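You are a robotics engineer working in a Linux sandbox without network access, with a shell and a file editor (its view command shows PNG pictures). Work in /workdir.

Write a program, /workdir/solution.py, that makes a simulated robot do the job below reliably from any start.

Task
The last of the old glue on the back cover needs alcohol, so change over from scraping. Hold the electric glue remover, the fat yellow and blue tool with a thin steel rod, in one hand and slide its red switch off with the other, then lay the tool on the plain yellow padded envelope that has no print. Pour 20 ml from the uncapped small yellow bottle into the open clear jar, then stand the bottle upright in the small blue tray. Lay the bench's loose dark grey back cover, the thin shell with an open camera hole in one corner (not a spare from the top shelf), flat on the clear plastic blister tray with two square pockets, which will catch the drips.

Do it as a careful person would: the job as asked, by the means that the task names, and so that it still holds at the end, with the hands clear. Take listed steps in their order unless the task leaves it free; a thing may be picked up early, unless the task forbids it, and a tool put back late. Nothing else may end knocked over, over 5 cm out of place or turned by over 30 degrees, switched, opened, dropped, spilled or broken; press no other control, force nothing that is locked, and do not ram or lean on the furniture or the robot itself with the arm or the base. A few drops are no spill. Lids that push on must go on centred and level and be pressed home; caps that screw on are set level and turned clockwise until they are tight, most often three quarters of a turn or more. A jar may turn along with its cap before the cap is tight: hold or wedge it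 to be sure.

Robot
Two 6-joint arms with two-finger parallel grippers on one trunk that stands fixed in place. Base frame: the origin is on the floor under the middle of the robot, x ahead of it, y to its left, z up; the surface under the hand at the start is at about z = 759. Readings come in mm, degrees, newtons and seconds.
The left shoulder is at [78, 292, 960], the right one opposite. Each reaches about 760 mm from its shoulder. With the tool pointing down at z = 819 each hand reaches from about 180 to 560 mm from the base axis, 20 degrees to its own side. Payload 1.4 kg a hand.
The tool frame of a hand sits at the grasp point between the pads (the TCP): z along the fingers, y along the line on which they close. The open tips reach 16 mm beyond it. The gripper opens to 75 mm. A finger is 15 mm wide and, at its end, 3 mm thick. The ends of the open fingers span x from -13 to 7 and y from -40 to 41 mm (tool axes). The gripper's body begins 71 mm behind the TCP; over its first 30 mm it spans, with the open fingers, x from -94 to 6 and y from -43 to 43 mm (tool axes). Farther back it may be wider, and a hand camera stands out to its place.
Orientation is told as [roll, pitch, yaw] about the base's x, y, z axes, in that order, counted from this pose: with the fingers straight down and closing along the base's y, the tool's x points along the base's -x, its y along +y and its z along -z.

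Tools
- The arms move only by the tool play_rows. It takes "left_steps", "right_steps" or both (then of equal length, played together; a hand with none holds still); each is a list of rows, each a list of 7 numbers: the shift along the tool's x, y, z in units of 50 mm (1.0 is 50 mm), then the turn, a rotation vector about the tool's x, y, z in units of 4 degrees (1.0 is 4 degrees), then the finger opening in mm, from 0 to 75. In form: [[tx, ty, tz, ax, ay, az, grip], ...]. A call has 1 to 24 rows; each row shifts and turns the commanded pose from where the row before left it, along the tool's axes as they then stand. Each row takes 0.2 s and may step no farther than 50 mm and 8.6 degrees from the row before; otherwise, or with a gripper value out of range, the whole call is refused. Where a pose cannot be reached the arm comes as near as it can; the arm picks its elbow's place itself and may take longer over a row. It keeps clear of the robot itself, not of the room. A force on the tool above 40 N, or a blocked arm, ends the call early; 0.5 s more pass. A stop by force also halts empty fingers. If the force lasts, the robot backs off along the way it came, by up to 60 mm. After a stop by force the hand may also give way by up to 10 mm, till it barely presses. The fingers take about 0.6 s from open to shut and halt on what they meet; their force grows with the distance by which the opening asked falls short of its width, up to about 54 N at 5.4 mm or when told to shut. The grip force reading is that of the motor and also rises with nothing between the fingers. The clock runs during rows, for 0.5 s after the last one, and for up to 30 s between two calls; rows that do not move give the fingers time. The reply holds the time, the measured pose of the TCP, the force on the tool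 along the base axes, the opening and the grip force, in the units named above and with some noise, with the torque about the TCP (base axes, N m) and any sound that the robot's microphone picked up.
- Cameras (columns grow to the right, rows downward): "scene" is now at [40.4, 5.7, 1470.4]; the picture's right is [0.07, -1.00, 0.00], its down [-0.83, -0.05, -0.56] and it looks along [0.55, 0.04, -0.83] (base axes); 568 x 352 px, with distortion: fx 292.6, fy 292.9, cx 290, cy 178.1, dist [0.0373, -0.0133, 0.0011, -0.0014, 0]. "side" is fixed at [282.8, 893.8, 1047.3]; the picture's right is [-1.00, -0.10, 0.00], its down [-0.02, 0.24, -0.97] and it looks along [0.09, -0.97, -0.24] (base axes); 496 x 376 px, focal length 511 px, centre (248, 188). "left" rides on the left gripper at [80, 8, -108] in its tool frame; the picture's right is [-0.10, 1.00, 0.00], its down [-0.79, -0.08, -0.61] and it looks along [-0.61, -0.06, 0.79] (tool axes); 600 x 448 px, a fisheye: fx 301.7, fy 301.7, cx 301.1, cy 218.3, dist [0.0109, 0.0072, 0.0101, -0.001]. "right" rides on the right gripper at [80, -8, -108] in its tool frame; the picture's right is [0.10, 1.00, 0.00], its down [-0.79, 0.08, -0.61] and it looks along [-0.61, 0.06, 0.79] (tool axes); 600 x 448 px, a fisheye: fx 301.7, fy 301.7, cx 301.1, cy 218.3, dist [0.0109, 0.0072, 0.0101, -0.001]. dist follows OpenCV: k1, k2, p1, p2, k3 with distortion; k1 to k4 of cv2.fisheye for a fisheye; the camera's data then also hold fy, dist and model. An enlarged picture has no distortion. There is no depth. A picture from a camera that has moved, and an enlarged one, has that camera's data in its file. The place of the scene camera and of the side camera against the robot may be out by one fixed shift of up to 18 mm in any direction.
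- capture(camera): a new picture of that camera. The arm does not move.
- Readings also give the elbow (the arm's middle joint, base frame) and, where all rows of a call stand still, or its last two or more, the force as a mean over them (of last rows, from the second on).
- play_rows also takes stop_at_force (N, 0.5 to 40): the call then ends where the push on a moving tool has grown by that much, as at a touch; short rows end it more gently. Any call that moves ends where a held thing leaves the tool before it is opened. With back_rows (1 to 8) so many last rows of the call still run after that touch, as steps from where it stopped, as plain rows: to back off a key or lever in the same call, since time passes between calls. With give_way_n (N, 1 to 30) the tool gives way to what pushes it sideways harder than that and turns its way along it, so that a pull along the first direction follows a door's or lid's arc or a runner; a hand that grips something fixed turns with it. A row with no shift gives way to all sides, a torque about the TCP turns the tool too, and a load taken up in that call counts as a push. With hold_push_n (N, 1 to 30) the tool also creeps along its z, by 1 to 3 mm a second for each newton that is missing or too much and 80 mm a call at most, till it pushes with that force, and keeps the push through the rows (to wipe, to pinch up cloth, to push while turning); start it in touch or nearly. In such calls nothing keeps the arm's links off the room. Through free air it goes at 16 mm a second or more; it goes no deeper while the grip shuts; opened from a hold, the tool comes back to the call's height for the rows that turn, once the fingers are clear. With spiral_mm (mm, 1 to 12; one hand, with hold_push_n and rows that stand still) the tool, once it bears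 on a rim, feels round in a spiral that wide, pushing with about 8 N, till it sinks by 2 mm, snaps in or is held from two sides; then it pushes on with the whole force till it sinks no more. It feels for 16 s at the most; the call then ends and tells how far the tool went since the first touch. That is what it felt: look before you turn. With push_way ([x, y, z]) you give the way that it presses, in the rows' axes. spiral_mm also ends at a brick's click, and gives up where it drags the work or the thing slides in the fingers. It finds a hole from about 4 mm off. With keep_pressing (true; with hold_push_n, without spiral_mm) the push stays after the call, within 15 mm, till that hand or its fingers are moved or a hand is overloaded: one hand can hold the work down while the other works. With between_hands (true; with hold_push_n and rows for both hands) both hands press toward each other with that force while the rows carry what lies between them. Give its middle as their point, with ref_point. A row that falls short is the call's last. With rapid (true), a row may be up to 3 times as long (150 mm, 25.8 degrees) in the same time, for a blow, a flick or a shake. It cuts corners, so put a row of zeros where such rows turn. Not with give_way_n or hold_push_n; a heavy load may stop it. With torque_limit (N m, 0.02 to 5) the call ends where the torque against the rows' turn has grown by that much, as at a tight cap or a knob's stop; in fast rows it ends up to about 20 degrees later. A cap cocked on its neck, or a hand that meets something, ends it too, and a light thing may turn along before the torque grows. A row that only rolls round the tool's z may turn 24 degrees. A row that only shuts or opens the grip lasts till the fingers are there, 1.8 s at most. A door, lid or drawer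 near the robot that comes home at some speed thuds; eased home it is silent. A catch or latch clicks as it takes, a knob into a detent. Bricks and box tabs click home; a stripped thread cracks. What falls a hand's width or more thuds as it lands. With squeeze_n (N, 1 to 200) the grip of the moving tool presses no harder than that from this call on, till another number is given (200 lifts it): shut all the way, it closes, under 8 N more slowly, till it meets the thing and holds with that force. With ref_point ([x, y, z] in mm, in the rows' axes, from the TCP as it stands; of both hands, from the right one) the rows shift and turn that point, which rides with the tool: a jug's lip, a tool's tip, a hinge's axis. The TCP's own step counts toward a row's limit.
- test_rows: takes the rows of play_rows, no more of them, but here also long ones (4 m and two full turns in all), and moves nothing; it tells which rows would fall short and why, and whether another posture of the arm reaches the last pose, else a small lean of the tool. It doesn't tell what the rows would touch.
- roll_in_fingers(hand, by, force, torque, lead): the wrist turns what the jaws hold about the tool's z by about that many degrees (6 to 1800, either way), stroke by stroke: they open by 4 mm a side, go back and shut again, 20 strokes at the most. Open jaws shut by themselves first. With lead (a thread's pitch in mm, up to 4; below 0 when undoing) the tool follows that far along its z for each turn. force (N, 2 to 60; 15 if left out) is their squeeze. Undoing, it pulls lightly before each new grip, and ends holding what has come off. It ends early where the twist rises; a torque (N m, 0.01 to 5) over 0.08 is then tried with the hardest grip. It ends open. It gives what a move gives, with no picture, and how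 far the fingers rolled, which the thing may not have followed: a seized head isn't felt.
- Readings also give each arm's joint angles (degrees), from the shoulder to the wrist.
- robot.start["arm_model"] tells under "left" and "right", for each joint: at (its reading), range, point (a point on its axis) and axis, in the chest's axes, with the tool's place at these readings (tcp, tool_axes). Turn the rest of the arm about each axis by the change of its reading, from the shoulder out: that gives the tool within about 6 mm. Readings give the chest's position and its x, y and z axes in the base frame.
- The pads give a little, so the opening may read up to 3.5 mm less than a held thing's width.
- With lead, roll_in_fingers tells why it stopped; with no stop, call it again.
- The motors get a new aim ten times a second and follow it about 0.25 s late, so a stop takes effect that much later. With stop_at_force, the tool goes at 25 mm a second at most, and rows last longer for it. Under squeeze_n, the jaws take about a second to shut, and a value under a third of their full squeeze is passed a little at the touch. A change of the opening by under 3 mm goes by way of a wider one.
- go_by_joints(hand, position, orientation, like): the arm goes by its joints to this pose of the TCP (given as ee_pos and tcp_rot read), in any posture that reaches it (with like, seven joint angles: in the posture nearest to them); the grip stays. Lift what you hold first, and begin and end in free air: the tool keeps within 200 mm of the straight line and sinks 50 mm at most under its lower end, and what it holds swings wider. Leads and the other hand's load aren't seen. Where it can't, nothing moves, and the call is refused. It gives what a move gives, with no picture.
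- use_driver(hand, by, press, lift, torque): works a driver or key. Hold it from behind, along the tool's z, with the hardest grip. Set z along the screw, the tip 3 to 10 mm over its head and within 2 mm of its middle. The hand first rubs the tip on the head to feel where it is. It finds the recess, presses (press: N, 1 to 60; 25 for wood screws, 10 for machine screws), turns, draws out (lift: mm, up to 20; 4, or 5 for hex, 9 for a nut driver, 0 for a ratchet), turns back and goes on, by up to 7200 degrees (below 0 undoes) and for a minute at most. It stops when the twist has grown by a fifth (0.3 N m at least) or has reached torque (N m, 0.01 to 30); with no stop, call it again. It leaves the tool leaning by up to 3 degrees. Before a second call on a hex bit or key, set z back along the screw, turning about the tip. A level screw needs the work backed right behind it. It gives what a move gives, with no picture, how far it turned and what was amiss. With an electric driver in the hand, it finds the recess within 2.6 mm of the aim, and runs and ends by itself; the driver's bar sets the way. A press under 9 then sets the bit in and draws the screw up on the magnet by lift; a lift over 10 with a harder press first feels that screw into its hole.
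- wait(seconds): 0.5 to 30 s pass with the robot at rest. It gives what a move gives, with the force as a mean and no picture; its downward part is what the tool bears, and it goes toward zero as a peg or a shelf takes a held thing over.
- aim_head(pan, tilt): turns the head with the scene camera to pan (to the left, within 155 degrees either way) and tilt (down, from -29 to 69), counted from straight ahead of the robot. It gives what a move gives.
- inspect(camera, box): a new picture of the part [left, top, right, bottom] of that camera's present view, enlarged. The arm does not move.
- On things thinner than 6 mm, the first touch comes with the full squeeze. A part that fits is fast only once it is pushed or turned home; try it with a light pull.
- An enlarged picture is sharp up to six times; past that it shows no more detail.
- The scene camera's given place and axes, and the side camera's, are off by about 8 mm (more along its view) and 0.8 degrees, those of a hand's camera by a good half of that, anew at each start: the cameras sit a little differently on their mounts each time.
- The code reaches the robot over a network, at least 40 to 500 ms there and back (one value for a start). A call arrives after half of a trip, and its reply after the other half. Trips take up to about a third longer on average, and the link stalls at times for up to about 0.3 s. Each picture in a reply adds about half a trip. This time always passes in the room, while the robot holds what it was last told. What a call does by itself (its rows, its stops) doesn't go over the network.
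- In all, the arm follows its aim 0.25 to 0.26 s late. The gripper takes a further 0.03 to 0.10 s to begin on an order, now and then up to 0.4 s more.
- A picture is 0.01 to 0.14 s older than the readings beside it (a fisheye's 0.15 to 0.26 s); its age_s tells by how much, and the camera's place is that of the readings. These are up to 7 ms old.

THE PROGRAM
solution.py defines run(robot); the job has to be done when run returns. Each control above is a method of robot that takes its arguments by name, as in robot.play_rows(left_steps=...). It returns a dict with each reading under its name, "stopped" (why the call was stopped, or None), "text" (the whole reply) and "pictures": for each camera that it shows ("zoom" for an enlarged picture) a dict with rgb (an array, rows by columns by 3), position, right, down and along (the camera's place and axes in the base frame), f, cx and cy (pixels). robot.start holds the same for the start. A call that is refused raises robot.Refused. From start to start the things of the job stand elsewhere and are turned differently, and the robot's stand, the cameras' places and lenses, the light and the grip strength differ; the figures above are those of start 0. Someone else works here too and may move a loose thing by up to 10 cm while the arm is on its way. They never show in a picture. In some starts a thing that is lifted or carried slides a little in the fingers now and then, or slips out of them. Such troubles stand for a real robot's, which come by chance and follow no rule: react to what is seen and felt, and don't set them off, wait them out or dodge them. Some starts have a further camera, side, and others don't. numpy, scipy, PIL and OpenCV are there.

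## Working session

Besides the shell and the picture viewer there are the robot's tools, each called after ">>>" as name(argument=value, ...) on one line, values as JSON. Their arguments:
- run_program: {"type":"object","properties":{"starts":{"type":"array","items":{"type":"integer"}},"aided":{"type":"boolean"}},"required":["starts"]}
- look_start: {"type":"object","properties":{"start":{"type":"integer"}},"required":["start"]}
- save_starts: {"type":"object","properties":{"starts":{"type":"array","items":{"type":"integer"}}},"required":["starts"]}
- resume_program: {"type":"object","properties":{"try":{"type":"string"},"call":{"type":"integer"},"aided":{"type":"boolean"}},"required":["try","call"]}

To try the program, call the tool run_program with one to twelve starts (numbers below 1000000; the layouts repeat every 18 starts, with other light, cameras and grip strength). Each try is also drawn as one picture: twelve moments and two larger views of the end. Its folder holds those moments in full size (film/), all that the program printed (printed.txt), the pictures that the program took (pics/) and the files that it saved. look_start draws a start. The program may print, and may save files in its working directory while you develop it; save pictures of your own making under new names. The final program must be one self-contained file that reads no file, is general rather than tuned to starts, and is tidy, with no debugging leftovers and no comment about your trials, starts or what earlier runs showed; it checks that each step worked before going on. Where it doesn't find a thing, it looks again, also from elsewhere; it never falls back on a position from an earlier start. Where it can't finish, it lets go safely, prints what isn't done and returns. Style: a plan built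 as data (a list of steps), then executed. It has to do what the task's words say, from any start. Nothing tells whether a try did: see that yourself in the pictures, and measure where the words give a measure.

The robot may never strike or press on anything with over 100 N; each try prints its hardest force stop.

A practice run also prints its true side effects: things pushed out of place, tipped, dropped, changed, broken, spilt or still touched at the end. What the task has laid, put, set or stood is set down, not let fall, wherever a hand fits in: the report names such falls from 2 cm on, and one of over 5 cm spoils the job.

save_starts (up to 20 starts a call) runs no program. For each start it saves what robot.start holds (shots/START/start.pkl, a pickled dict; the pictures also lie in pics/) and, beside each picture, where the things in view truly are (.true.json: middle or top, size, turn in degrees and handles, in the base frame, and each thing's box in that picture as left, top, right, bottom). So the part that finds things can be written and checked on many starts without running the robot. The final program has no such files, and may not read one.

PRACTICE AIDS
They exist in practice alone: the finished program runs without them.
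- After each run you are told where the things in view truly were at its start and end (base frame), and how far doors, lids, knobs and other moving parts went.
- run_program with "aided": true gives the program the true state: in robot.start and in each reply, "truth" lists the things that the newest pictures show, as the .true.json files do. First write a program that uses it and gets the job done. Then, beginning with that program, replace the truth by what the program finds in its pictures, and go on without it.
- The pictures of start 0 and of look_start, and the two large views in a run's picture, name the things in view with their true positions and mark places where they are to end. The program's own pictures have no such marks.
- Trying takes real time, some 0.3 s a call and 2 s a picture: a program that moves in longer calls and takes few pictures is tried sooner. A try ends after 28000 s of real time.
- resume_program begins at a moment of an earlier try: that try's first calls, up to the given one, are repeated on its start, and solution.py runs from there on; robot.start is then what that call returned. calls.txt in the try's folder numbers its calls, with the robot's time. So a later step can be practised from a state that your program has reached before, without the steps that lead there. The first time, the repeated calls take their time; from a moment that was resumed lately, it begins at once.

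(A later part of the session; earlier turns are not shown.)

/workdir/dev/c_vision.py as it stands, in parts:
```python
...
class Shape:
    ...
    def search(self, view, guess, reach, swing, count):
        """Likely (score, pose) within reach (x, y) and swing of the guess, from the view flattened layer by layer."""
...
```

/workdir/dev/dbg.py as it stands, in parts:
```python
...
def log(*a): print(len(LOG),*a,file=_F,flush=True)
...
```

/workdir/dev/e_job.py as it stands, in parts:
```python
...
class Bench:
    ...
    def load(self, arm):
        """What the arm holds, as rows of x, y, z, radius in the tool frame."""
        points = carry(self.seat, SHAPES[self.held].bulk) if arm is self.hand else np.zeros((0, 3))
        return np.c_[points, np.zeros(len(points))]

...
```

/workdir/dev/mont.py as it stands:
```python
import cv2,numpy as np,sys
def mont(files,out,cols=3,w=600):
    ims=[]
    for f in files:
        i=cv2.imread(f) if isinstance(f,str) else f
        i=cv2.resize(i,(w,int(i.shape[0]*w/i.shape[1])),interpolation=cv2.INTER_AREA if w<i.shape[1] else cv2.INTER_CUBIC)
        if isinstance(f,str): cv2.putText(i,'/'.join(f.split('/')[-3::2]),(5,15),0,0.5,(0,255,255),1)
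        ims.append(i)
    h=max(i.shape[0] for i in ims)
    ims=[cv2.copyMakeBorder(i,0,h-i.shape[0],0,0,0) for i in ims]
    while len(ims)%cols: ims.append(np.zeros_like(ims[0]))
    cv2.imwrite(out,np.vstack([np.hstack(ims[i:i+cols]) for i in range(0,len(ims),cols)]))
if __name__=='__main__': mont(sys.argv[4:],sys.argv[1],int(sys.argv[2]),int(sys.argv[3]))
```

>>> run_program(starts=[7,2,14,6,8,9])

```text
start 7: the program ran to its end; ended at 344 s after 284 calls; force stops 0; side effects: none; picture: runs/008_start7/film.png
truly, at the start (base frame, mm): electric glue remover middle [633.0, 229.0, 772.0], turned -38.0 degrees; glue remover switch middle [632.0, 229.0, 787.0], slid to 6.0 (shut 0.0, open 6.0); wide padded envelope middle [422.0, 407.0, 761.0], turned -51.0 degrees; yellow needle bottle middle [352.0, 24.0, 806.0], turned -68.0 degrees; alcohol jar middle [516.0, 210.0, 791.0], turned -64.0 degrees; screw tray middle [362.0, 143.0, 765.0], turned 140.0 degrees; phone back cover middle [350.0, -132.0, 760.0], turned -75.0 degrees; two-pocket blister tray middle [503.0, -211.0, 761.0], turned -8.0 degrees; charging cable middle [635.0, -301.0, 762.0]; replacement screen middle [708.0, -157.0, 761.0], turned -29.0 degrees; clamping rubber band middle [745.0, -245.0, 766.0]; rubber-banded phone middle [745.0, -245.0, 766.0], turned -24.0 degrees; glue tube cap middle [780.0, -380.0, 773.0], turned -90.0 degrees; charging plug middle [646.0, 1.0, 767.0], turned -9.0 degrees; charging board middle [702.0, -45.0, 761.0], turned -94.0 degrees; glue tube middle [790.0, -117.0, 772.0], turned -66.0 degrees
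truly, at the end (base frame, mm): electric glue remover middle [428.0, 405.0, 774.0], turned 38.0 degrees; glue remover switch middle [422.0, 401.0, 789.0], slid to 0.0 (shut 0.0, open 6.0); wide padded envelope middle [422.0, 407.0, 760.0], turned -51.0 degrees; yellow needle bottle middle [364.0, 141.0, 809.0], turned -40.0 degrees; alcohol jar middle [516.0, 210.0, 791.0], turned -64.0 degrees; screw tray middle [362.0, 143.0, 765.0], turned 140.0 degrees; phone back cover middle [506.0, -208.0, 764.0], turned 172.0 degrees; two-pocket blister tray middle [504.0, -209.0, 761.0], turned -8.0 degrees; glue remover rod middle [489.0, 453.0, 775.0], turned to 514532.8 degrees (shut 0.0, open 360.0); needle cap middle [550.0, 500.0, 783.0], turned -90.0 degrees; jar lid middle [550.0, 600.0, 765.0], turned -90.0 degrees
truly, parts that move: glue remover switch slides from 0 (shut) to 6 (open) mm: 6 at the start, 0 to 6 on the way, 0 at the end; screwdriver swivel turns from 0 (shut) to 360 (open) degrees: 0 at the start, 0 to 0 on the way, 0 at the end; glue remover rod turns from 0 (shut) to 360 (open) degrees: 266171 at the start, 266171 to 514533 on the way, 514533 at the end; charging port slides from 0 (shut) to 0 (open) mm: -0 at the start, -0 to -0 on the way, -0 at the end
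ml 19.1 calls 284

start 2: the program ran to its end; ended at 426 s after 278 calls; force stops 0; side effects: none; picture: runs/008_start2/film.png
truly, at the start (base frame, mm): electric glue remover middle [583.0, 179.0, 772.0], turned -38.0 degrees; wide padded envelope middle [360.0, 312.0, 761.0], turned -32.0 degrees; yellow needle bottle middle [357.0, -78.0, 806.0], turned -57.0 degrees; alcohol jar middle [413.0, 49.0, 791.0], turned -117.0 degrees; screw tray middle [277.0, 31.0, 765.0], turned 13.0 degrees; phone back cover middle [305.0, -244.0, 760.0], turned -28.0 degrees; two-pocket blister tray middle [451.0, -220.0, 761.0], turned 178.0 degrees; charging cable middle [585.0, -351.0, 762.0]; replacement screen middle [658.0, -207.0, 761.0], turned -29.0 degrees; clamping rubber band middle [695.0, -295.0, 766.0]; rubber-banded phone middle [695.0, -295.0, 766.0], turned -24.0 degrees; charging plug middle [596.0, -49.0, 767.0], turned -9.0 degrees; glue tube cap middle [730.0, -430.0, 773.0], turned -90.0 degrees; glue tube middle [740.0, -167.0, 772.0], turned -66.0 degrees; SIM tray middle [691.0, -66.0, 763.0], turned -103.0 degrees; green screwdriver middle [773.0, -192.0, 766.0], turned 99.0 degrees
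truly, at the end (base frame, mm): electric glue remover middle [365.0, 310.0, 774.0], turned 58.0 degrees; wide padded envelope middle [365.0, 310.0, 760.0], turned -31.0 degrees; yellow needle bottle middle [275.0, 28.0, 809.0], turned 159.0 degrees; alcohol jar middle [413.0, 49.0, 791.0], turned -117.0 degrees; screw tray middle [277.0, 31.0, 765.0], turned 13.0 degrees; phone back cover middle [426.0, -224.0, 764.0], turned -2.0 degrees; two-pocket blister tray middle [451.0, -220.0, 761.0], turned 179.0 degrees; glue remover rod middle [406.0, 376.0, 775.0], turned to 593276.6 degrees (shut 0.0, open 360.0); needle cap middle [500.0, 450.0, 783.0], turned -90.0 degrees; jar lid middle [500.0, 550.0, 765.0], turned -90.0 degrees; charging cable middle [585.0, -351.0, 762.0]
truly, parts that move: glue remover switch slides from 0 (shut) to 6 (open) mm: 6 at the start, 0 to 6 on the way, 0 at the end; screwdriver swivel turns from 0 (shut) to 360 (open) degrees: 0 at the start, 0 to 0 on the way, 0 at the end; glue remover rod turns from 0 (shut) to 360 (open) degrees: 287847 at the start, 287847 to 593277 on the way, 593277 at the end; charging port slides from 0 (shut) to 0 (open) mm: -0 at the start, -0 to -0 on the way, -0 at the end
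ml 19.9 calls 278

start 14: the program ran to its end; ended at 570 s after 306 calls; force stops 0; side effects: glue nozzle/cap tipped; charger tipped; blister tray was pushed out of place; usb cable was pushed out of place; usb cable is still touched; picture: runs/008_start14/film.png
truly, at the start (base frame, mm): electric glue remover middle [633.0, 229.0, 772.0], turned -38.0 degrees; glue remover switch middle [632.0, 229.0, 787.0], slid to 6.0 (shut 0.0, open 6.0); wide padded envelope middle [364.0, 382.0, 761.0], turned -28.0 degrees; yellow needle bottle middle [455.0, 105.0, 806.0], turned -163.0 degrees; alcohol jar middle [517.0, 227.0, 791.0], turned 53.0 degrees; screw tray middle [398.0, 26.0, 765.0], turned -15.0 degrees; phone back cover middle [350.0, -196.0, 760.0], turned -17.0 degrees; two-pocket blister tray middle [531.0, -205.0, 762.0], turned 65.0 degrees; charging cable middle [636.0, -300.0, 763.0]; replacement screen middle [708.0, -157.0, 761.0], turned -29.0 degrees; clamping rubber band middle [745.0, -245.0, 766.0]; rubber-banded phone middle [745.0, -245.0, 766.0], turned -24.0 degrees; glue tube cap middle [780.0, -380.0, 773.0], turned -90.0 degrees; charging plug middle [646.0, 1.0, 767.0], turned -9.0 degrees; charging board middle [702.0, -45.0, 761.0], turned -94.0 degrees; glue tube middle [790.0, -117.0, 772.0], turned -66.0 degrees
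truly, at the end (base frame, mm): electric glue remover middle [364.0, 381.0, 774.0], turned 61.0 degrees; wide padded envelope middle [364.0, 382.0, 760.0], turned -28.0 degrees; yellow needle bottle middle [401.0, 30.0, 809.0], turned 10.0 degrees; alcohol jar middle [519.0, 227.0, 791.0], turned 52.0 degrees; screw tray middle [398.0, 26.0, 765.0], turned -15.0 degrees; phone back cover middle [354.0, -450.0, 870.0], turned -62.0 degrees; two-pocket blister tray middle [500.0, -311.0, 761.0], turned 91.0 degrees; charging cable middle [466.0, -429.0, 880.0]; glue remover rod middle [401.0, 449.0, 775.0], turned to 854249.4 degrees (shut 0.0, open 360.0); charging plug middle [433.0, -265.0, 766.0], turned -24.0 degrees; charging port middle [442.0, -244.0, 765.0], slid to 0.1 (shut 0.0, open 0.0); needle cap middle [550.0, 500.0, 783.0], turned -90.0 degrees; jar lid middle [550.0, 600.0, 765.0], turned -90.0 degrees; opened phone middle [473.0, -175.0, 763.0], turned -24.0 degrees
truly, parts that move: glue remover switch slides from 0 (shut) to 6 (open) mm: 6 at the start, -0 to 6 on the way, 0 at the end; screwdriver swivel turns from 0 (shut) to 360 (open) degrees: 0 at the start, 0 to 0 on the way, 0 at the end; glue remover rod turns from 0 (shut) to 360 (open) degrees: 295395 at the start, 295395 to 854249 on the way, 854249 at the end; charging port slides from 0 (shut) to 0 (open) mm: -0 at the start, -0 to 0.1 on the way, 0.1 at the end
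109 lay the tool did not come to rest on the envelope
158 pour the jar is not to be seen from the side
170 pour the jar is not to be seen from the side
182 pour the jar is not to be seen from the side
193 pour the jar is not to be seen from the side
204 pour the jar is not to be seen from the side
Not done: pour 20 ml into the jar (the jar is not to be seen from the side)
272 lay the cover did not come to rest on the blister
294 lay the cover did not come to rest on the blister
297 lay there is no clear way within reach
297 lay there is no clear way within reach
297 lay there is no clear way within reach
Not done: lay the back cover on the blister tray (there is no clear way within reach)
ml -1.0 calls 306

start 6: the program ran to its end; ended at 487 s after 362 calls; force stops 0; side effects: none; picture: runs/008_start6/film.png
truly, at the start (base frame, mm): electric glue remover middle [533.0, 229.0, 772.0], turned -38.0 degrees; glue remover switch middle [532.0, 229.0, 787.0], slid to 6.0 (shut 0.0, open 6.0); wide padded envelope middle [271.0, 395.0, 761.0], turned 140.0 degrees; yellow needle bottle middle [411.0, 56.0, 806.0], turned -106.0 degrees; alcohol jar middle [381.0, 168.0, 791.0], turned -165.0 degrees; screw tray middle [276.0, 153.0, 765.0], turned 55.0 degrees; phone back cover middle [264.0, -231.0, 760.0], turned -29.0 degrees; two-pocket blister tray middle [405.0, -169.0, 763.0], turned 166.0 degrees; charging cable middle [535.0, -299.0, 764.0]; clamping rubber band middle [645.0, -245.0, 766.0]; rubber-banded phone middle [645.0, -245.0, 766.0], turned -24.0 degrees; replacement screen middle [608.0, -157.0, 761.0], turned -29.0 degrees; glue tube cap middle [680.0, -380.0, 773.0], turned -90.0 degrees; charging board middle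 [602.0, -45.0, 761.0], turned -94.0 degrees; needle cap middle [450.0, 500.0, 783.0], turned -90.0 degrees; charging plug middle [546.0, 1.0, 767.0], turned -9.0 degrees
truly, at the end (base frame, mm): electric glue remover middle [276.0, 397.0, 774.0], turned 60.0 degrees; wide padded envelope middle [269.0, 398.0, 760.0], turned 139.0 degrees; yellow needle bottle middle [276.0, 151.0, 809.0], turned -92.0 degrees; alcohol jar middle [381.0, 168.0, 791.0], turned -165.0 degrees; screw tray middle [277.0, 155.0, 765.0], turned 55.0 degrees; phone back cover middle [410.0, -182.0, 764.0], turned -15.0 degrees; two-pocket blister tray middle [406.0, -173.0, 761.0], turned 165.0 degrees; glue remover rod middle [315.0, 464.0, 775.0], turned to 1026070.3 degrees (shut 0.0, open 360.0); needle cap middle [450.0, 500.0, 783.0], turned -90.0 degrees; jar lid middle [450.0, 600.0, 765.0], turned -90.0 degrees; charging cable middle [535.0, -302.0, 762.0]; microfibre cloth middle [598.0, -655.0, 761.0]
truly, parts that move: glue remover switch slides from 0 (shut) to 6 (open) mm: 6 at the start, -0 to 6 on the way, 0 at the end; screwdriver swivel turns from 0 (shut) to 360 (open) degrees: 0 at the start, 0 to 0 on the way, 0 at the end; glue remover rod turns from 0 (shut) to 360 (open) degrees: 279219 at the start, 279219 to 1.02607e+06 on the way, 1.02607e+06 at the end; charging port slides from 0 (shut) to 0 (open) mm: 0 at the start, 0 to 0 on the way, 0 at the end
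ml 19.3 calls 362

start 8: the program ran to its end; ended at 352 s after 283 calls; force stops 0; side effects: none; picture: runs/008_start8/film.png
truly, at the start (base frame, mm): electric glue remover middle [583.0, 179.0, 772.0], turned -38.0 degrees; glue remover switch middle [582.0, 179.0, 787.0], slid to 6.0 (shut 0.0, open 6.0); wide padded envelope middle [354.0, 385.0, 761.0], turned -150.0 degrees; yellow needle bottle middle [437.0, 86.0, 806.0], turned -18.0 degrees; alcohol jar middle [369.0, 188.0, 791.0], turned -173.0 degrees; screw tray middle [356.0, 6.0, 765.0], turned -161.0 degrees; phone back cover middle [284.0, -211.0, 760.0], turned 27.0 degrees; two-pocket blister tray middle [445.0, -180.0, 761.0], turned 176.0 degrees; charging cable middle [585.0, -351.0, 762.0]; replacement screen middle [658.0, -207.0, 761.0], turned -29.0 degrees; clamping rubber band middle [695.0, -295.0, 766.0]; rubber-banded phone middle [695.0, -295.0, 766.0], turned -24.0 degrees; charging plug middle [596.0, -49.0, 767.0], turned -9.0 degrees; charging board middle [652.0, -95.0, 761.0], turned -94.0 degrees; glue tube cap middle [730.0, -430.0, 773.0], turned -90.0 degrees; glue tube middle [740.0, -167.0, 772.0], turned -66.0 degrees
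truly, at the end (base frame, mm): electric glue remover middle [351.0, 392.0, 774.0], turned -59.0 degrees; wide padded envelope middle [354.0, 385.0, 760.0], turned -150.0 degrees; yellow needle bottle middle [356.0, 7.0, 809.0], turned 151.0 degrees; alcohol jar middle [369.0, 188.0, 791.0], turned -172.0 degrees; screw tray middle [356.0, 6.0, 765.0], turned -161.0 degrees; phone back cover middle [441.0, -187.0, 764.0], turned -3.0 degrees; two-pocket blister tray middle [441.0, -181.0, 761.0], turned 177.0 degrees; glue remover rod middle [390.0, 325.0, 775.0], turned to 519428.7 degrees (shut 0.0, open 360.0); needle cap middle [500.0, 450.0, 783.0], turned -90.0 degrees; jar lid middle [500.0, 550.0, 765.0], turned -90.0 degrees; charging cable middle [585.0, -351.0, 762.0]
truly, parts that move: glue remover switch slides from 0 (shut) to 6 (open) mm: 6 at the start, 0 to 6 on the way, 0 at the end; screwdriver swivel turns from 0 (shut) to 360 (open) degrees: 0 at the start, 0 to 0 on the way, 0 at the end; glue remover rod turns from 0 (shut) to 360 (open) degrees: 264392 at the start, 264392 to 519429 on the way, 519429 at the end; charging port slides from 0 (shut) to 0 (open) mm: -0 at the start, -0 to -0 on the way, -0 at the end
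235 take the cover is no longer where it was seen
ml 19.1 calls 283

start 9: the program ran to its end; ended at 621 s after 459 calls; force stops 0; side effects: none; picture: runs/008_start9/film.png
truly, at the start (base frame, mm): electric glue remover middle [683.0, 78.0, 772.0], turned -38.0 degrees; wide padded envelope middle [460.0, 213.0, 761.0], turned -100.0 degrees; yellow needle bottle middle [502.0, -18.0, 806.0], turned 50.0 degrees; alcohol jar middle [445.0, 62.0, 791.0], turned 2.0 degrees; screw tray middle [408.0, -36.0, 765.0], turned -106.0 degrees; phone back cover middle [414.0, -352.0, 760.0], turned -43.0 degrees; two-pocket blister tray middle [579.0, -328.0, 761.0], turned -6.0 degrees; jar lid middle [600.0, 450.0, 765.0], turned -90.0 degrees; needle cap middle [600.0, 350.0, 783.0], turned -90.0 degrees
truly, at the end (base frame, mm): electric glue remover middle [459.0, 214.0, 774.0], turned -10.0 degrees; glue remover switch middle [452.0, 215.0, 789.0], slid to 0.0 (shut 0.0, open 6.0); wide padded envelope middle [460.0, 213.0, 760.0], turned -100.0 degrees; yellow needle bottle middle [407.0, -34.0, 809.0], turned 61.0 degrees; alcohol jar middle [445.0, 62.0, 791.0], turned 2.0 degrees; screw tray middle [408.0, -35.0, 765.0], turned -106.0 degrees; phone back cover middle [412.0, -352.0, 760.0], turned -44.0 degrees; two-pocket blister tray middle [579.0, -328.0, 761.0], turned -6.0 degrees; jar lid middle [600.0, 450.0, 765.0], turned -90.0 degrees; needle cap middle [600.0, 350.0, 783.0], turned -90.0 degrees; glue remover rod middle [535.0, 200.0, 775.0], turned to 1047684.3 degrees (shut 0.0, open 360.0)
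truly, parts that move: glue remover switch slides from 0 (shut) to 6 (open) mm: 6 at the start, -0 to 6 on the way, 0 at the end; glue remover rod turns from 0 (shut) to 360 (open) degrees: 267088 at the start, 267088 to 1.04768e+06 on the way, 1.04768e+06 at the end; screwdriver swivel turns from 0 (shut) to 360 (open) degrees: 0 at the start, 0 to 0 on the way, 0 at the end; charging port slides from 0 (shut) to 0 (open) mm: -0 at the start, -0 to -0 on the way, -0 at the end
389 lay the blister is not where it was seen
403 lay the blister is not where it was seen
417 lay the blister is not where it was seen
431 lay the blister is not where it was seen
445 lay the blister is not where it was seen
Not done: lay the back cover on the blister tray (the blister is not where it was seen)
ml 21.0 calls 459
```

```bash
cd /workdir/runs/008_start14; grep -E "see|lowered|!!|#|switch |>> (take|lay|pour|switch)" log.txt | sed -E "s/ \('d', / /; s/cpu.*//" | awk '$1>=80 && ($1<160 || $1>225)' | cut -c1-120; 
```

```text
80 lowered -0.9
91 see tool see_switch 0.65 [398.4   6.4 932. ] tilt [-11.5  -2.5] yaw -102.8 [1.2, -0.9, 2.4])
91 switch 5.0
94 see tool see_switch 0.61 [396.4   8.7 930.5] tilt [-10.4  -3. ] yaw -104.1 [-1.9, 2.3, -1.5])
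94 switch 6.0
96 >> lay ['tool', 'envelope'] 
99 see envelope spot 0.92 [361.7 402.8 749.6] tilt [ 0.  -3.1] yaw -29.0 [-2.2, 18.9, -9.4])
100 see tool check_hold 0.81 [381.9 295.8 887.9] tilt [2.  3.9] yaw 60.1 
103 see tool check_hold 0.76 [355.  381.6 781.9] tilt [1.  0.2] yaw 61.2 
104 see envelope spot 0.95 [372.5 392.8 738.3] tilt [1.6 0.7] yaw -28.7 [10.7, -1.3, -4.4])
108 lowered 19.1
109 !! lay Trouble('the tool did not come to rest on the envelope')
109 >> lay ['tool', 'envelope'] 
111 see envelope spot 0.90 [367.9 384.  757.6] tilt [-0.1  0. ] yaw -28.8 [-6.3, -9.6, 17.9])
112 see tool check_hold 0.79 [397.3 308.6 876.5] tilt [-0.7  1. ] yaw 60.4 
115 see tool check_hold 0.76 [361.1 371.7 797.6] tilt [0.7 0.1] yaw 61.7 
116 see envelope spot 0.95 [366.3 389.7 749.9] tilt [-0.2 -0.4] yaw -28.7 [-1.5, 5.7, -7.8])
122 lowered 10.1
127 see tool spot 0.99 [362.1 378.3 766.5] tilt [-0.1  1. ] yaw 60.8 [-0.4, -0.7, 3.7])
128 see envelope spot 0.96 [366.3 391.7 750.2] tilt [-1.6 -3. ] yaw -29.0 [0.3, 2.3, 0.7])
128 >> take ['bottle', 'tray'] 
131 see bottle spot 0.97 [455.9 109.1 756.1] tilt [ 0.4 -0.6] yaw 2.1 [0.8, 3.6, -2.9])
136 see bottle spot 0.87 [456.6 106.7 756. ] tilt [-0.3 -0.5] yaw 2.7 [-0.3, -0.7, -0.0])
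139 see bottle spot 0.84 [455.6 106.1 757. ] tilt [-0.2 -3.2] yaw 3.1 [-0.3, 0.5, 1.0])
145 see bottle check_hold 0.74 [452.1 106.  770.1] tilt [ 0.6 -1.6] yaw -117.6 
145 see bottle check_hold 0.75 [452.6 110.1 758.5] tilt [ 0.2 -3.9] yaw -117.9 [1.0, 4.1, -11.4])
147 see bottle check_hold 0.76 [453.4 110.6 807.7] tilt [ 0.5 -4.1] yaw -117.9 
147 >> pour [20] 
149 see jar spot 0.93 [524.2 230.1 738.4] tilt [-0.1 -1.3] yaw -0.2 [6.3, 2.5, -20.6])
150 see bottle check_hold 0.75 [447.7 192.  880.2] tilt [0.3 0.7] yaw -114.5 
150 see bottle check_hold 0.75 [449.3 192.6 878.8] tilt [-0.7  0.3] yaw -113.5 [1.6, 0.5, -1.1])
153 see jar watch 0.35 [493.1 255.4 743.2] tilt [ 2.8 -0.7] yaw -1.3 [-30.6, 30.0, 5.7])
155 see jar watch 0.44 [485.8 250.2 774.8] tilt [-0.3 -4.2] yaw -1.9 [-38.0, 24.8, 37.4])
157 see jar watch 0.33 [496.3 254.9 742.8] tilt [ 0.6 -1.6] yaw -0.1 [-27.5, 29.4, 5.4])
158 !! pour Trouble('the jar is not to be seen from the side')
158 >> pour [20] 
227 lowered -5.2
232 see bottle spot 0.83 [401.3  31.6 757.3] tilt [-0.2 -0.8] yaw 55.3 [1.8, 5.3, 13.0])
233 see tray spot 0.98 [397.1  26.4 757.3] tilt [ 0.6 -0.1] yaw -15.1 [-0.3, -1.3, 9.9])
233 >> take ['cover', 'blister'] 
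236 see cover spot 1.00 [ 362.1 -179.   765. ] tilt [-4.  -2.8] yaw -15.4 [16.4, 17.3, 6.0])
239 see cover spot 1.00 [ 351.7 -179.   763.8] tilt [ 0.1 -0.6] yaw -15.4 [-0.3, 7.1, 2.9])
242 see cover spot 1.00 [ 352.2 -178.6  764.4] tilt [-0.1 -0. ] yaw -15.2 [0.4, 1.2, 0.3])
250 lowered 1.0
253 see cover check_hold 0.99 [ 346.5 -181.4  773.2] tilt [1.4 0.2] yaw -14.7 
255 see cover check_hold 1.00 [ 347.3 -183.   824. ] tilt [ 1.4 -0.1] yaw -14.8 
255 >> lay ['cover', 'blister'] 
257 see blister spot 0.70 [ 543.2 -187.5  741.1] tilt [-3.3 -0.8] yaw -113.1 [14.3, 19.5, -17.9])
258 see cover check_hold 0.97 [ 462.9 -106.3  897.1] tilt [ 0.2 -0.3] yaw -114.5 
261 see cover check_hold 0.99 [ 542.7 -186.1  781. ] tilt [0.1 0.3] yaw -113.0 
262 see blister spot 0.37 [ 543.5 -205.2  735.1] tilt [ 0.3 -0.3] yaw -120.3 [0.3, -17.7, -6.0])
271 lowered 24.3
272 !! lay Trouble('the cover did not come to rest on the blister')
272 >> lay ['cover', 'blister'] 
274 see blister spot 0.93 [ 506.7 -189.2  729.4] tilt [ 2.9 -0.7] yaw -112.8 [-36.5, -1.7, -11.7])
275 see cover check_hold 0.97 [472.3 -96.6 857.8] tilt [0.8 0.9] yaw -113.5 
283 see cover check_hold 0.96 [ 516.4 -189.8  771.6] tilt [-0.4  0.1] yaw -112.9 
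284 see blister spot 0.34 [ 508.9 -190.8  736.9] tilt [-0.4  3. ] yaw -114.8 [-5.1, 0.2, 6.7])
293 lowered 27.5
294 !! lay Trouble('the cover did not come to rest on the blister')
294 >> lay ['cover', 'blister'] 
296 see blister spot 0.67 [ 548.4 -188.2  749.2] tilt [-1.4  0.7] yaw -113.8 [34.4, 2.8, 19.1])
297 see cover check_hold 0.95 [ 457.1 -104.3  857. ] tilt [-3.3 -1. ] yaw -113.5 
297 !! lay Trouble('there is no clear way within reach')
297 >> lay ['cover', 'blister'] 
297 !! lay Trouble('there is no clear way within reach')
297 >> lay ['cover', 'blister'] 
297 !! lay Trouble('there is no clear way within reach')
301   # play_rows stopped in row 5 (right hand): the arm was blocked; the commanded pose is now the measured one []
301 lowered 72.8
```

View /workdir/runs/008_start14/film.png

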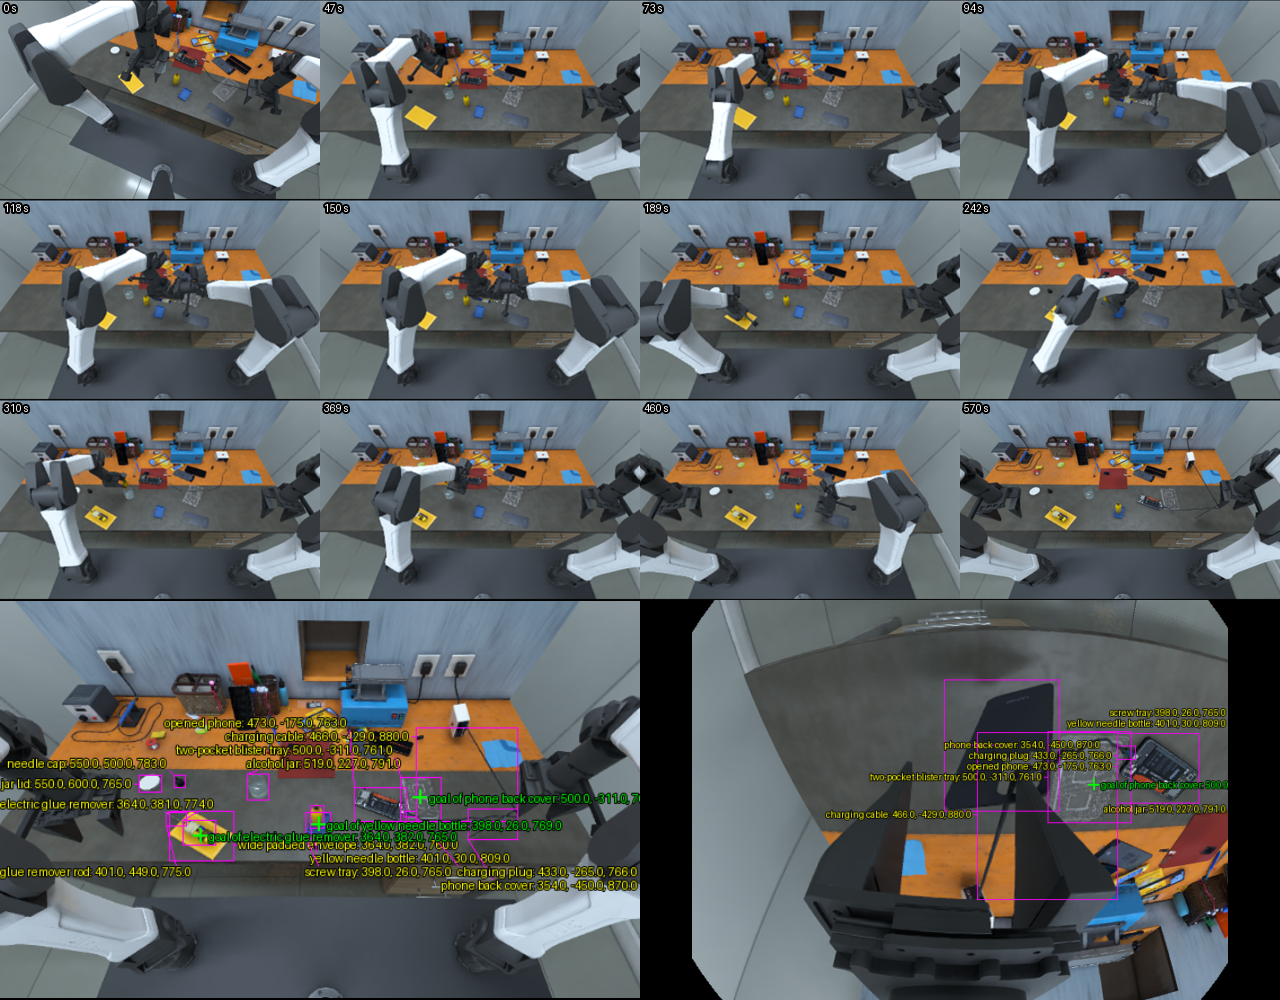

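```bash
cd /workdir/runs/008_start14; python ../../dev/mont.py /tmp/a.png 4 380 v104_env*.jpg v128_env*.jpg v153_jar.jpg v155_jar.jpg v257_blister.jpg v262_blister.jpg v274_blister.jpg v296_blister.jpg ../008_start9/v38[67]_blister.jpg $(ls ../008_start2/v*_blister.jpg | tail -3 | head -2); python - <<'EOF'
import json,glob
T={}
for f in glob.glob('/workdir/shots/14/pics/*.true.json'):
    for t in json.load(open(f))['things']:T[t['name']]=t
for n in ('wide padded envelope','two-pocket blister tray','phone back cover','charging cable','screw tray'):print(n,{k:v for k,v in T[n].items() if k not in('box','name')})
EOF
```

```text
wide padded envelope {'centre': [364.0, 382.0, 761.0], 'size': [92.0, 172.0, 3.0], 'yaw': -28.0, 'tilt': 0, 'foot_top_z': [759.0, 762.0]}
two-pocket blister tray {'centre': [531.0, -205.0, 762.0], 'size': [104.0, 172.0, 4.0], 'yaw': 65.0, 'tilt': 0, 'foot_top_z': [759.0, 764.0]}
phone back cover {'centre': [350.0, -196.0, 760.0], 'size': [73.0, 158.0, 2.0], 'yaw': -17.0, 'tilt': 0, 'foot_top_z': [759.0, 761.0]}
charging cable {'centre': [636.0, -300.0, 763.0], 'corners': [[842.0, -500.0, 772.0], [644.0, -15.0, 767.0], [564.0, -124.0, 762.0], [775.0, -493.0, 762.0]], 'top_z': 772.0}
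screw tray {'centre': [398.0, 26.0, 765.0], 'size': [80.0, 56.0, 12.0], 'yaw': -15.0, 'tilt': 0, 'foot_top_z': [759.0, 771.0]}
```

View /tmp/a.png

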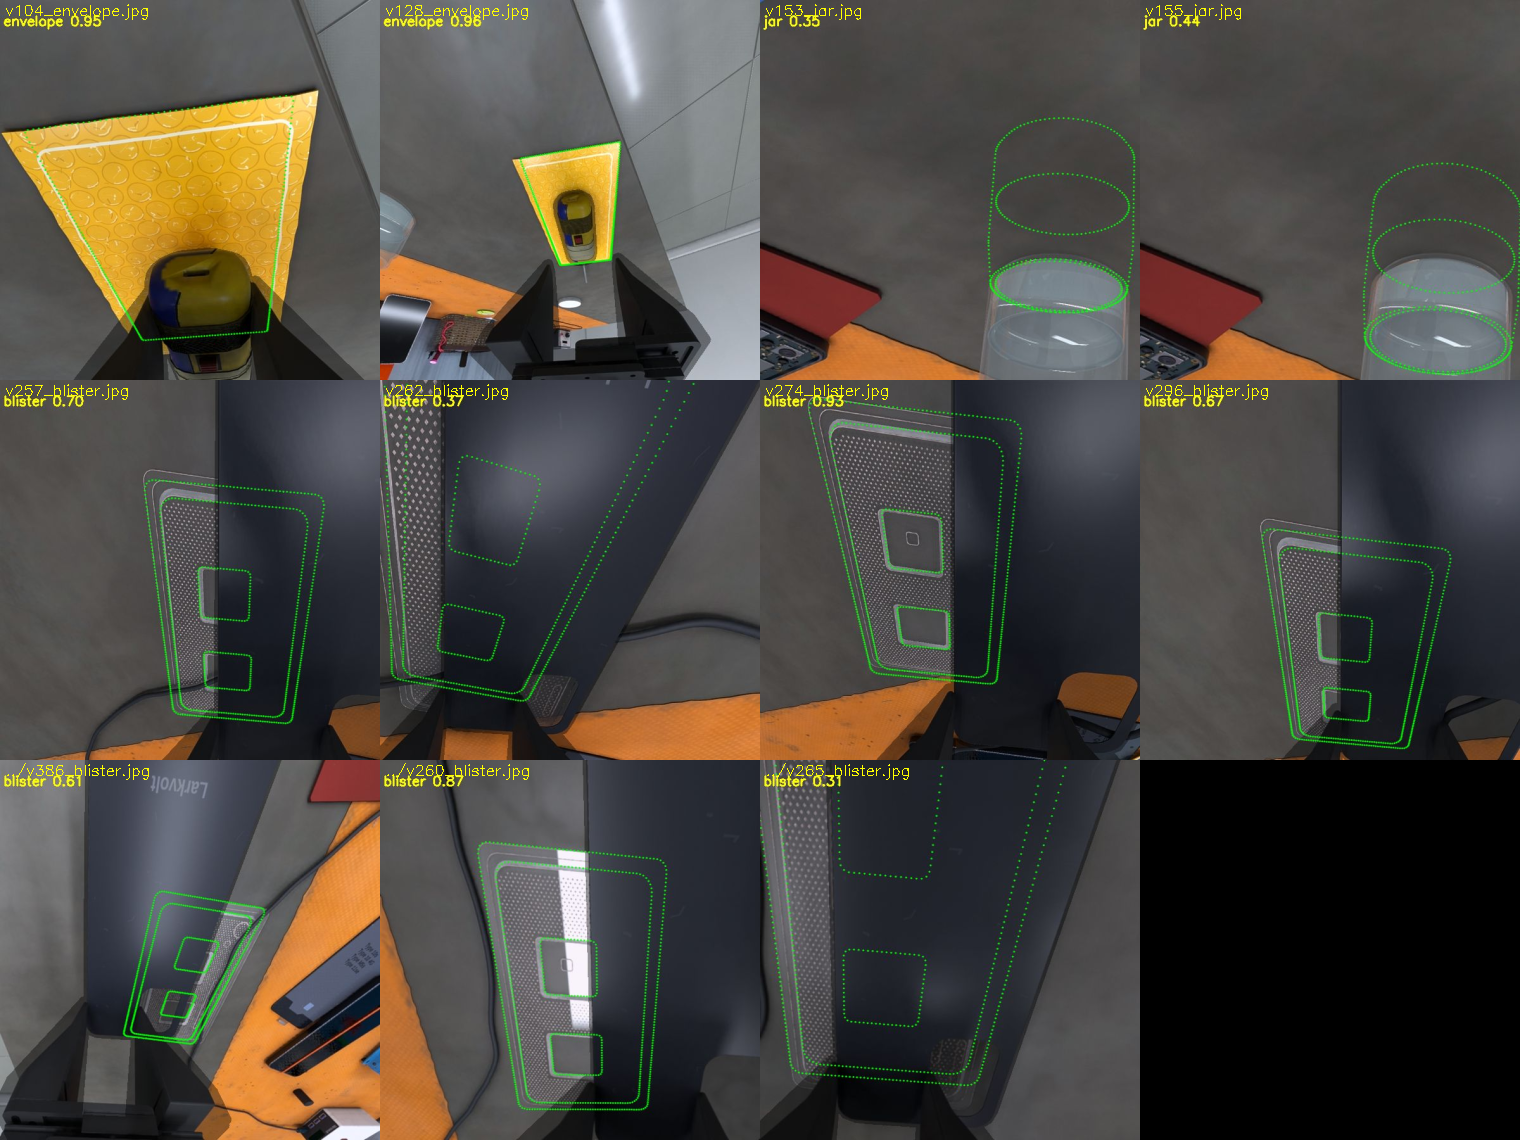

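```bash
cd /workdir/dev; cat > sm.py <<'EOF'
import sys,re,glob
for run in sorted(sum((glob.glob('/workdir/runs/'+a+'*') for a in sys.argv[1:]),[])):
    out=[];last=None;prev=None
    for l in open(run+'/log.txt'):
        w=l.split()
        if w[1]=='see' and w[3]!='prepare':
            z=re.search(r'\[(.*?)\]',l).group(1).split()[2]
            item=(w[0],w[2][:3],w[3][:2],w[4][1:] if w[4][0]=='0' else '1',z)
            key=item[1]+':'+item[2] if w[3]!='survey' else 'S'
            if prev and prev[0]==w[0] and key==last and key!='S':
                if item[3]<=prev[3]:continue
                out.pop();last=None if False else last
            t=item[3]+('@%.0f'%(float(z)-759) if w[3] in('spot','watch') and w[2]!='jar' else '')
            if key!=last:out.append(' '+key)
            out.append(t);last=key;prev=item
        elif w[1] in('lowered','switch'):out.append(' <%s %s>'%(w[1][:3],w[2]));last=None
        elif w[1]=='>>' and w[2] in('take','lay','switch_off','pour','roll_back','sweep'):out.append('\n  '+w[0]+' '+w[2].upper());last=None
        elif w[1] in('#','!!'):out.append(' !!'+' '.join(w[2:])[:50]);last=None
        elif w[1]=='gauge' and w[2]!='failed' and float(w[2])>1:out.append((' g' if last!='g' else ' ')+'%.0f'%float(w[2]));last='g'
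    print(run.split('/')[-1],''.join(out))
EOF
python sm.py 008_start2 008_start6 008_start7 008_start8 008_start9 | cut -c1-330
```

```text
008_start2  S.951.931.95.96.67.83
  13 TAKE too:sp.98@12.98@10.98@7 too:ch.84.81
  28 SWITCH_OFF too:ch.67 too:se.74 <swi 0.4> too:se.69 <swi 0.2> <low -1.9> too:se.75 <swi 5.6> too:se.69 <swi 5.4>
  65 LAY env:sp.94@-9 too:ch.81.71 env:sp.94@-8 <low 7.5> too:sp.98@7 env:sp.97@-0
  86 TAKE bot:sp.88@-8.90@-9.84@-9 bot:ch.77.76
  105 POUR jar:sp.99 bot:ch.75 jar:wa.95 bot:ch.75 jar:sp.98 bot:ch.75 jar:sp.95 bot:ch.75 jar:sp.92 bot:ch.75 jar:sp.90 bot:ch.75 jar:sp.90 bot:ch.77 jar:sp.91 bot:ch.79 jar:sp.94 bot:ch.77 jar:sp.95 bot:ch.80 jar:sp.95 bot:ch.82 jar:sp.97 bot:ch.81 jar:sp.97 bot:ch.79 jar:sp.96 bot:ch.78 g3 5 8 11 10 12 15 14 16 18 17 17 18 19
  209 LAY tra:sp1@2 bot:ch.76.75 tra:sp.71@4 <low -1.0> bot:sp.83@3 tra:sp1@4
  236 TAKE cov:sp1@-21@-21@-2 <low 1.3> cov:ch.981
  258 LAY bli:sp.87@-2 cov:ch1.98 bli:sp.31@-1 <low 9.8> cov:sp.99@5 bli:sp.62@-0
008_start6  S.941.941.94.91.69.79
  13 TAKE too:sp.98@10.99@10.97@7 too:ch.71.68
  33 SWITCH_OFF too:ch.85 too:se.67 <swi 0.4> too:se.57 <swi 0.0> <low -12.9> too:se.70 <swi 0.2> too:se.60 <swi 0.0> <low -13.2> too:se.69 <swi 0.2> too:se.64 <swi 0.0> <low -13.6> too:se.69 <swi 5.4> too:se.65 <swi 5.6>
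  140 LAY env:sp.92@-6 too:ch.79.70 env:sp.95@-5 <low 9.6> too:sp.99@12 env:sp.94@-12
  160 TAKE bot:sp.97@-5.92@-7.85@-7 bot:ch.77.77
  179 POUR jar:sp.92 bot:ch.77 jar:wa.97 bot:ch.78 jar:sp.98 bot:ch.78 jar:sp.96 bot:ch.77 jar:sp.94 bot:ch.76 jar:sp.94 bot:ch.76 jar:sp.94 bot:ch.76 jar:sp.96 bot:ch.75 jar:sp.96 bot:ch.77 jar:sp.96 bot:ch.78 jar:sp.97 bot:ch.78 jar:sp.96 bot:ch.77 jar:sp.97 bot:ch.76 g5 8 11 12 12 12 13 16 15 16 18 17 17 19 19
  268 LAY tra:sp1@-3 bot:ch.76.75 tra:sp.88@-4 <low -14.5> bot:sp.83@-4 tra:sp1@-4
  300 TAKE cov:sp1@111@9.98@9 <low -10.4> cov:ch.92.94
  329 LAY bli:sp.78@14 cov:ch.94.93 bli:sp.22@7 <low -6.6> cov:sp.98@17 bli:sp.76@15
008_start7  S.961.961.96.97.68.82
  13 TAKE too:sp.99@13.98@10.97@9 too:ch.83.78
  29 SWITCH_OFF too:ch.84 too:se.73 <swi 0.0> too:se.59 <swi 0.0> <low -0.6> too:se.69 <swi 5.6> too:se.62 <swi 6.0>
  67 LAY env:sp.94@-2 too:ch.80.70 env:sp.95@-4 <low 8.9> too:sp.99@12 env:sp.96@4
  92 TAKE bot:sp.87@-5.89@-4.84@-5 bot:ch.77.77
  119 POUR jar:sp.97 bot:ch.76 jar:wa.95 bot:ch.76 jar:sp.97 bot:ch.76 jar:sp.96 bot:ch.76 jar:sp.95 bot:ch.76 jar:sp.88 bot:ch.76 jar:sp.89 bot:ch.75 jar:sp.90 bot:ch.77 jar:sp.91 bot:ch.76 jar:sp.93 bot:ch.76 jar:sp.93 bot:ch.75 jar:sp.94 bot:ch.75 jar:sp.88 bot:ch.76 g9 11 11 11 13 13 14 16 16 15 18 19
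  206 LAY tra:sp.99@-0 bot:ch.76.78 tra:sp.94@-3 <low -14.3> bot:sp.82@-3 tra:sp1@-3
  237 TAKE cov:sp1@-21@-21@-2 <low 1.2> cov:ch11
  259 LAY bli:sp.98@-3 cov:ch.99.94 bli:sp.39@-16 <low 2.6> cov:sp.98@4 bli:sp.98@0
008_start8  S.971.911.92.93.64.80
  13 TAKE too:sp.99@-2.98@-0.98@-2 too:ch.81.85
  32 SWITCH_OFF too:ch.78 too:se.75 <swi 0.2> too:se.72 <swi 0.2> <low -2.1> too:se.74 <swi 5.4> too:se.70 <swi 5.6>
  68 LAY env:sp.93@7 too:ch.73.81 env:sp.91@-1 <low 0.8> too:sp.99@8 env:sp.94@0
  93 TAKE bot:sp.93@-2.91@-3.84@-3 bot:ch.78.78
  109 POUR jar:sp.97 bot:ch.77 jar:wa.88 bot:ch.77 jar:sp.98 bot:ch.77 jar:sp.93 bot:ch.78 jar:sp.91 bot:ch.77 jar:sp.91 bot:ch.76 jar:sp.96 bot:ch.75 jar:sp.95 bot:ch.76 jar:sp.97 bot:ch.78 jar:sp.97 bot:ch.78 jar:sp.95 bot:ch.78 jar:sp.95 bot:ch.78 jar:sp.95 bot:ch.69 g5 7 9 11 11 11 13 14 14 15 17 17 16 18 17 17 19 19
  200 LAY tra:sp1@-11 bot:ch.77.78 tra:sp.94@-1 <low -0.8> bot:sp.85@0 tra:sp1@0
  225 TAKE cov:sp1@-11@-1.21@7 !!take Trouble('the cover is no longer where it was 
  235 TAKE cov:sp.50@-41@-51@-21@-3.99@-3 <low 1.8> cov:ch.961
  259 LAY bli:sp.85@-1 cov:ch1.98 bli:sp.39@-15 <low 0.7> cov:sp.95@3 bli:sp.97@1
008_start9  S.861.921.97.95.69.88
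  13 TAKE too:sp.98@-1.99@7.96@-1 too:ch.72.72
  40 SWITCH_OFF too:ch.63 too:se.77 <swi -0.6> too:se.76 <swi -0.6> <low -3.0> too:se.74 <swi 0.0> too:se.73 <swi -0.2> <low -1.8> too:se.75 <swi 0.2> too:se.75 <swi 0.0> <low -4.7> too:se.76 <swi 0.4> too:se.74 <swi 0.0> <low -2.4> too:se.75 <swi 5.8> too:se.75 <swi 5.6>
  170 LAY env:sp.87@-10 too:ch.75.66 env:sp.90@-5 <low 0.4> too:sp.98@1 env:sp.91@-13
  193 TAKE bot:sp1@-141@-12.84@-12 bot:ch.77.77
  216 POUR jar:sp.97 bot:ch.76 jar:wa.88 bot:ch.76 jar:sp.98 bot:ch.76 jar:sp.95 bot:ch.76 jar:sp.93 bot:ch.77 jar:sp.90 bot:ch.76 jar:sp.89 bot:ch.79 jar:sp.92 bot:ch.77 jar:sp.91 bot:ch.78 jar:sp.91 bot:ch.77 jar:sp.92 bot:ch.77 jar:sp.94 bot:ch.79 jar:sp.93 bot:ch.73 jar:sp.88 bot:ch.72 g4 7 9 10 10 12 14 16 17 16 16 17 18 18
  334 LAY tra:sp.98@-14 bot:ch.78.75 tra:sp.90@-9 <low 6.8> bot:sp.81@-4 tra:sp.99@-5
  355 TAKE cov:sp1@-11@-11@-1 <low 1.3> cov:ch11
  382 LAY bli:sp.61@-11.61@2.44@-8.09@14 !!look Trouble('the blister is not where it was seen !!lay Trouble('the blister is not where it was seen'
  389 LAY S.90 bli:sp.51@-2.19@-2.43@-10.09@15 !!look Trouble('the blister is not where it was seen !!lay Trouble('the blister is not where it was seen'
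  403 LAY S.91 bli:sp.50@1.17@-1.00@6.15@13 !!look Trouble('the blister is not where it was seen !!lay Trouble('the blister is not where it was seen'
  417 LAY S.91 bli:sp.49@-1.17@-1.44@-10.12@14 !!look Trouble('the blister is not where it was seen !!lay Trouble('the blister is not where it was seen'
  431 LAY S.91 bli:sp.50@0.17@-1.43@-11.09@14 !!look Trouble('the blister is not where it was seen !!lay Trouble('the blister is not where it was seen' <low 13.4>
```

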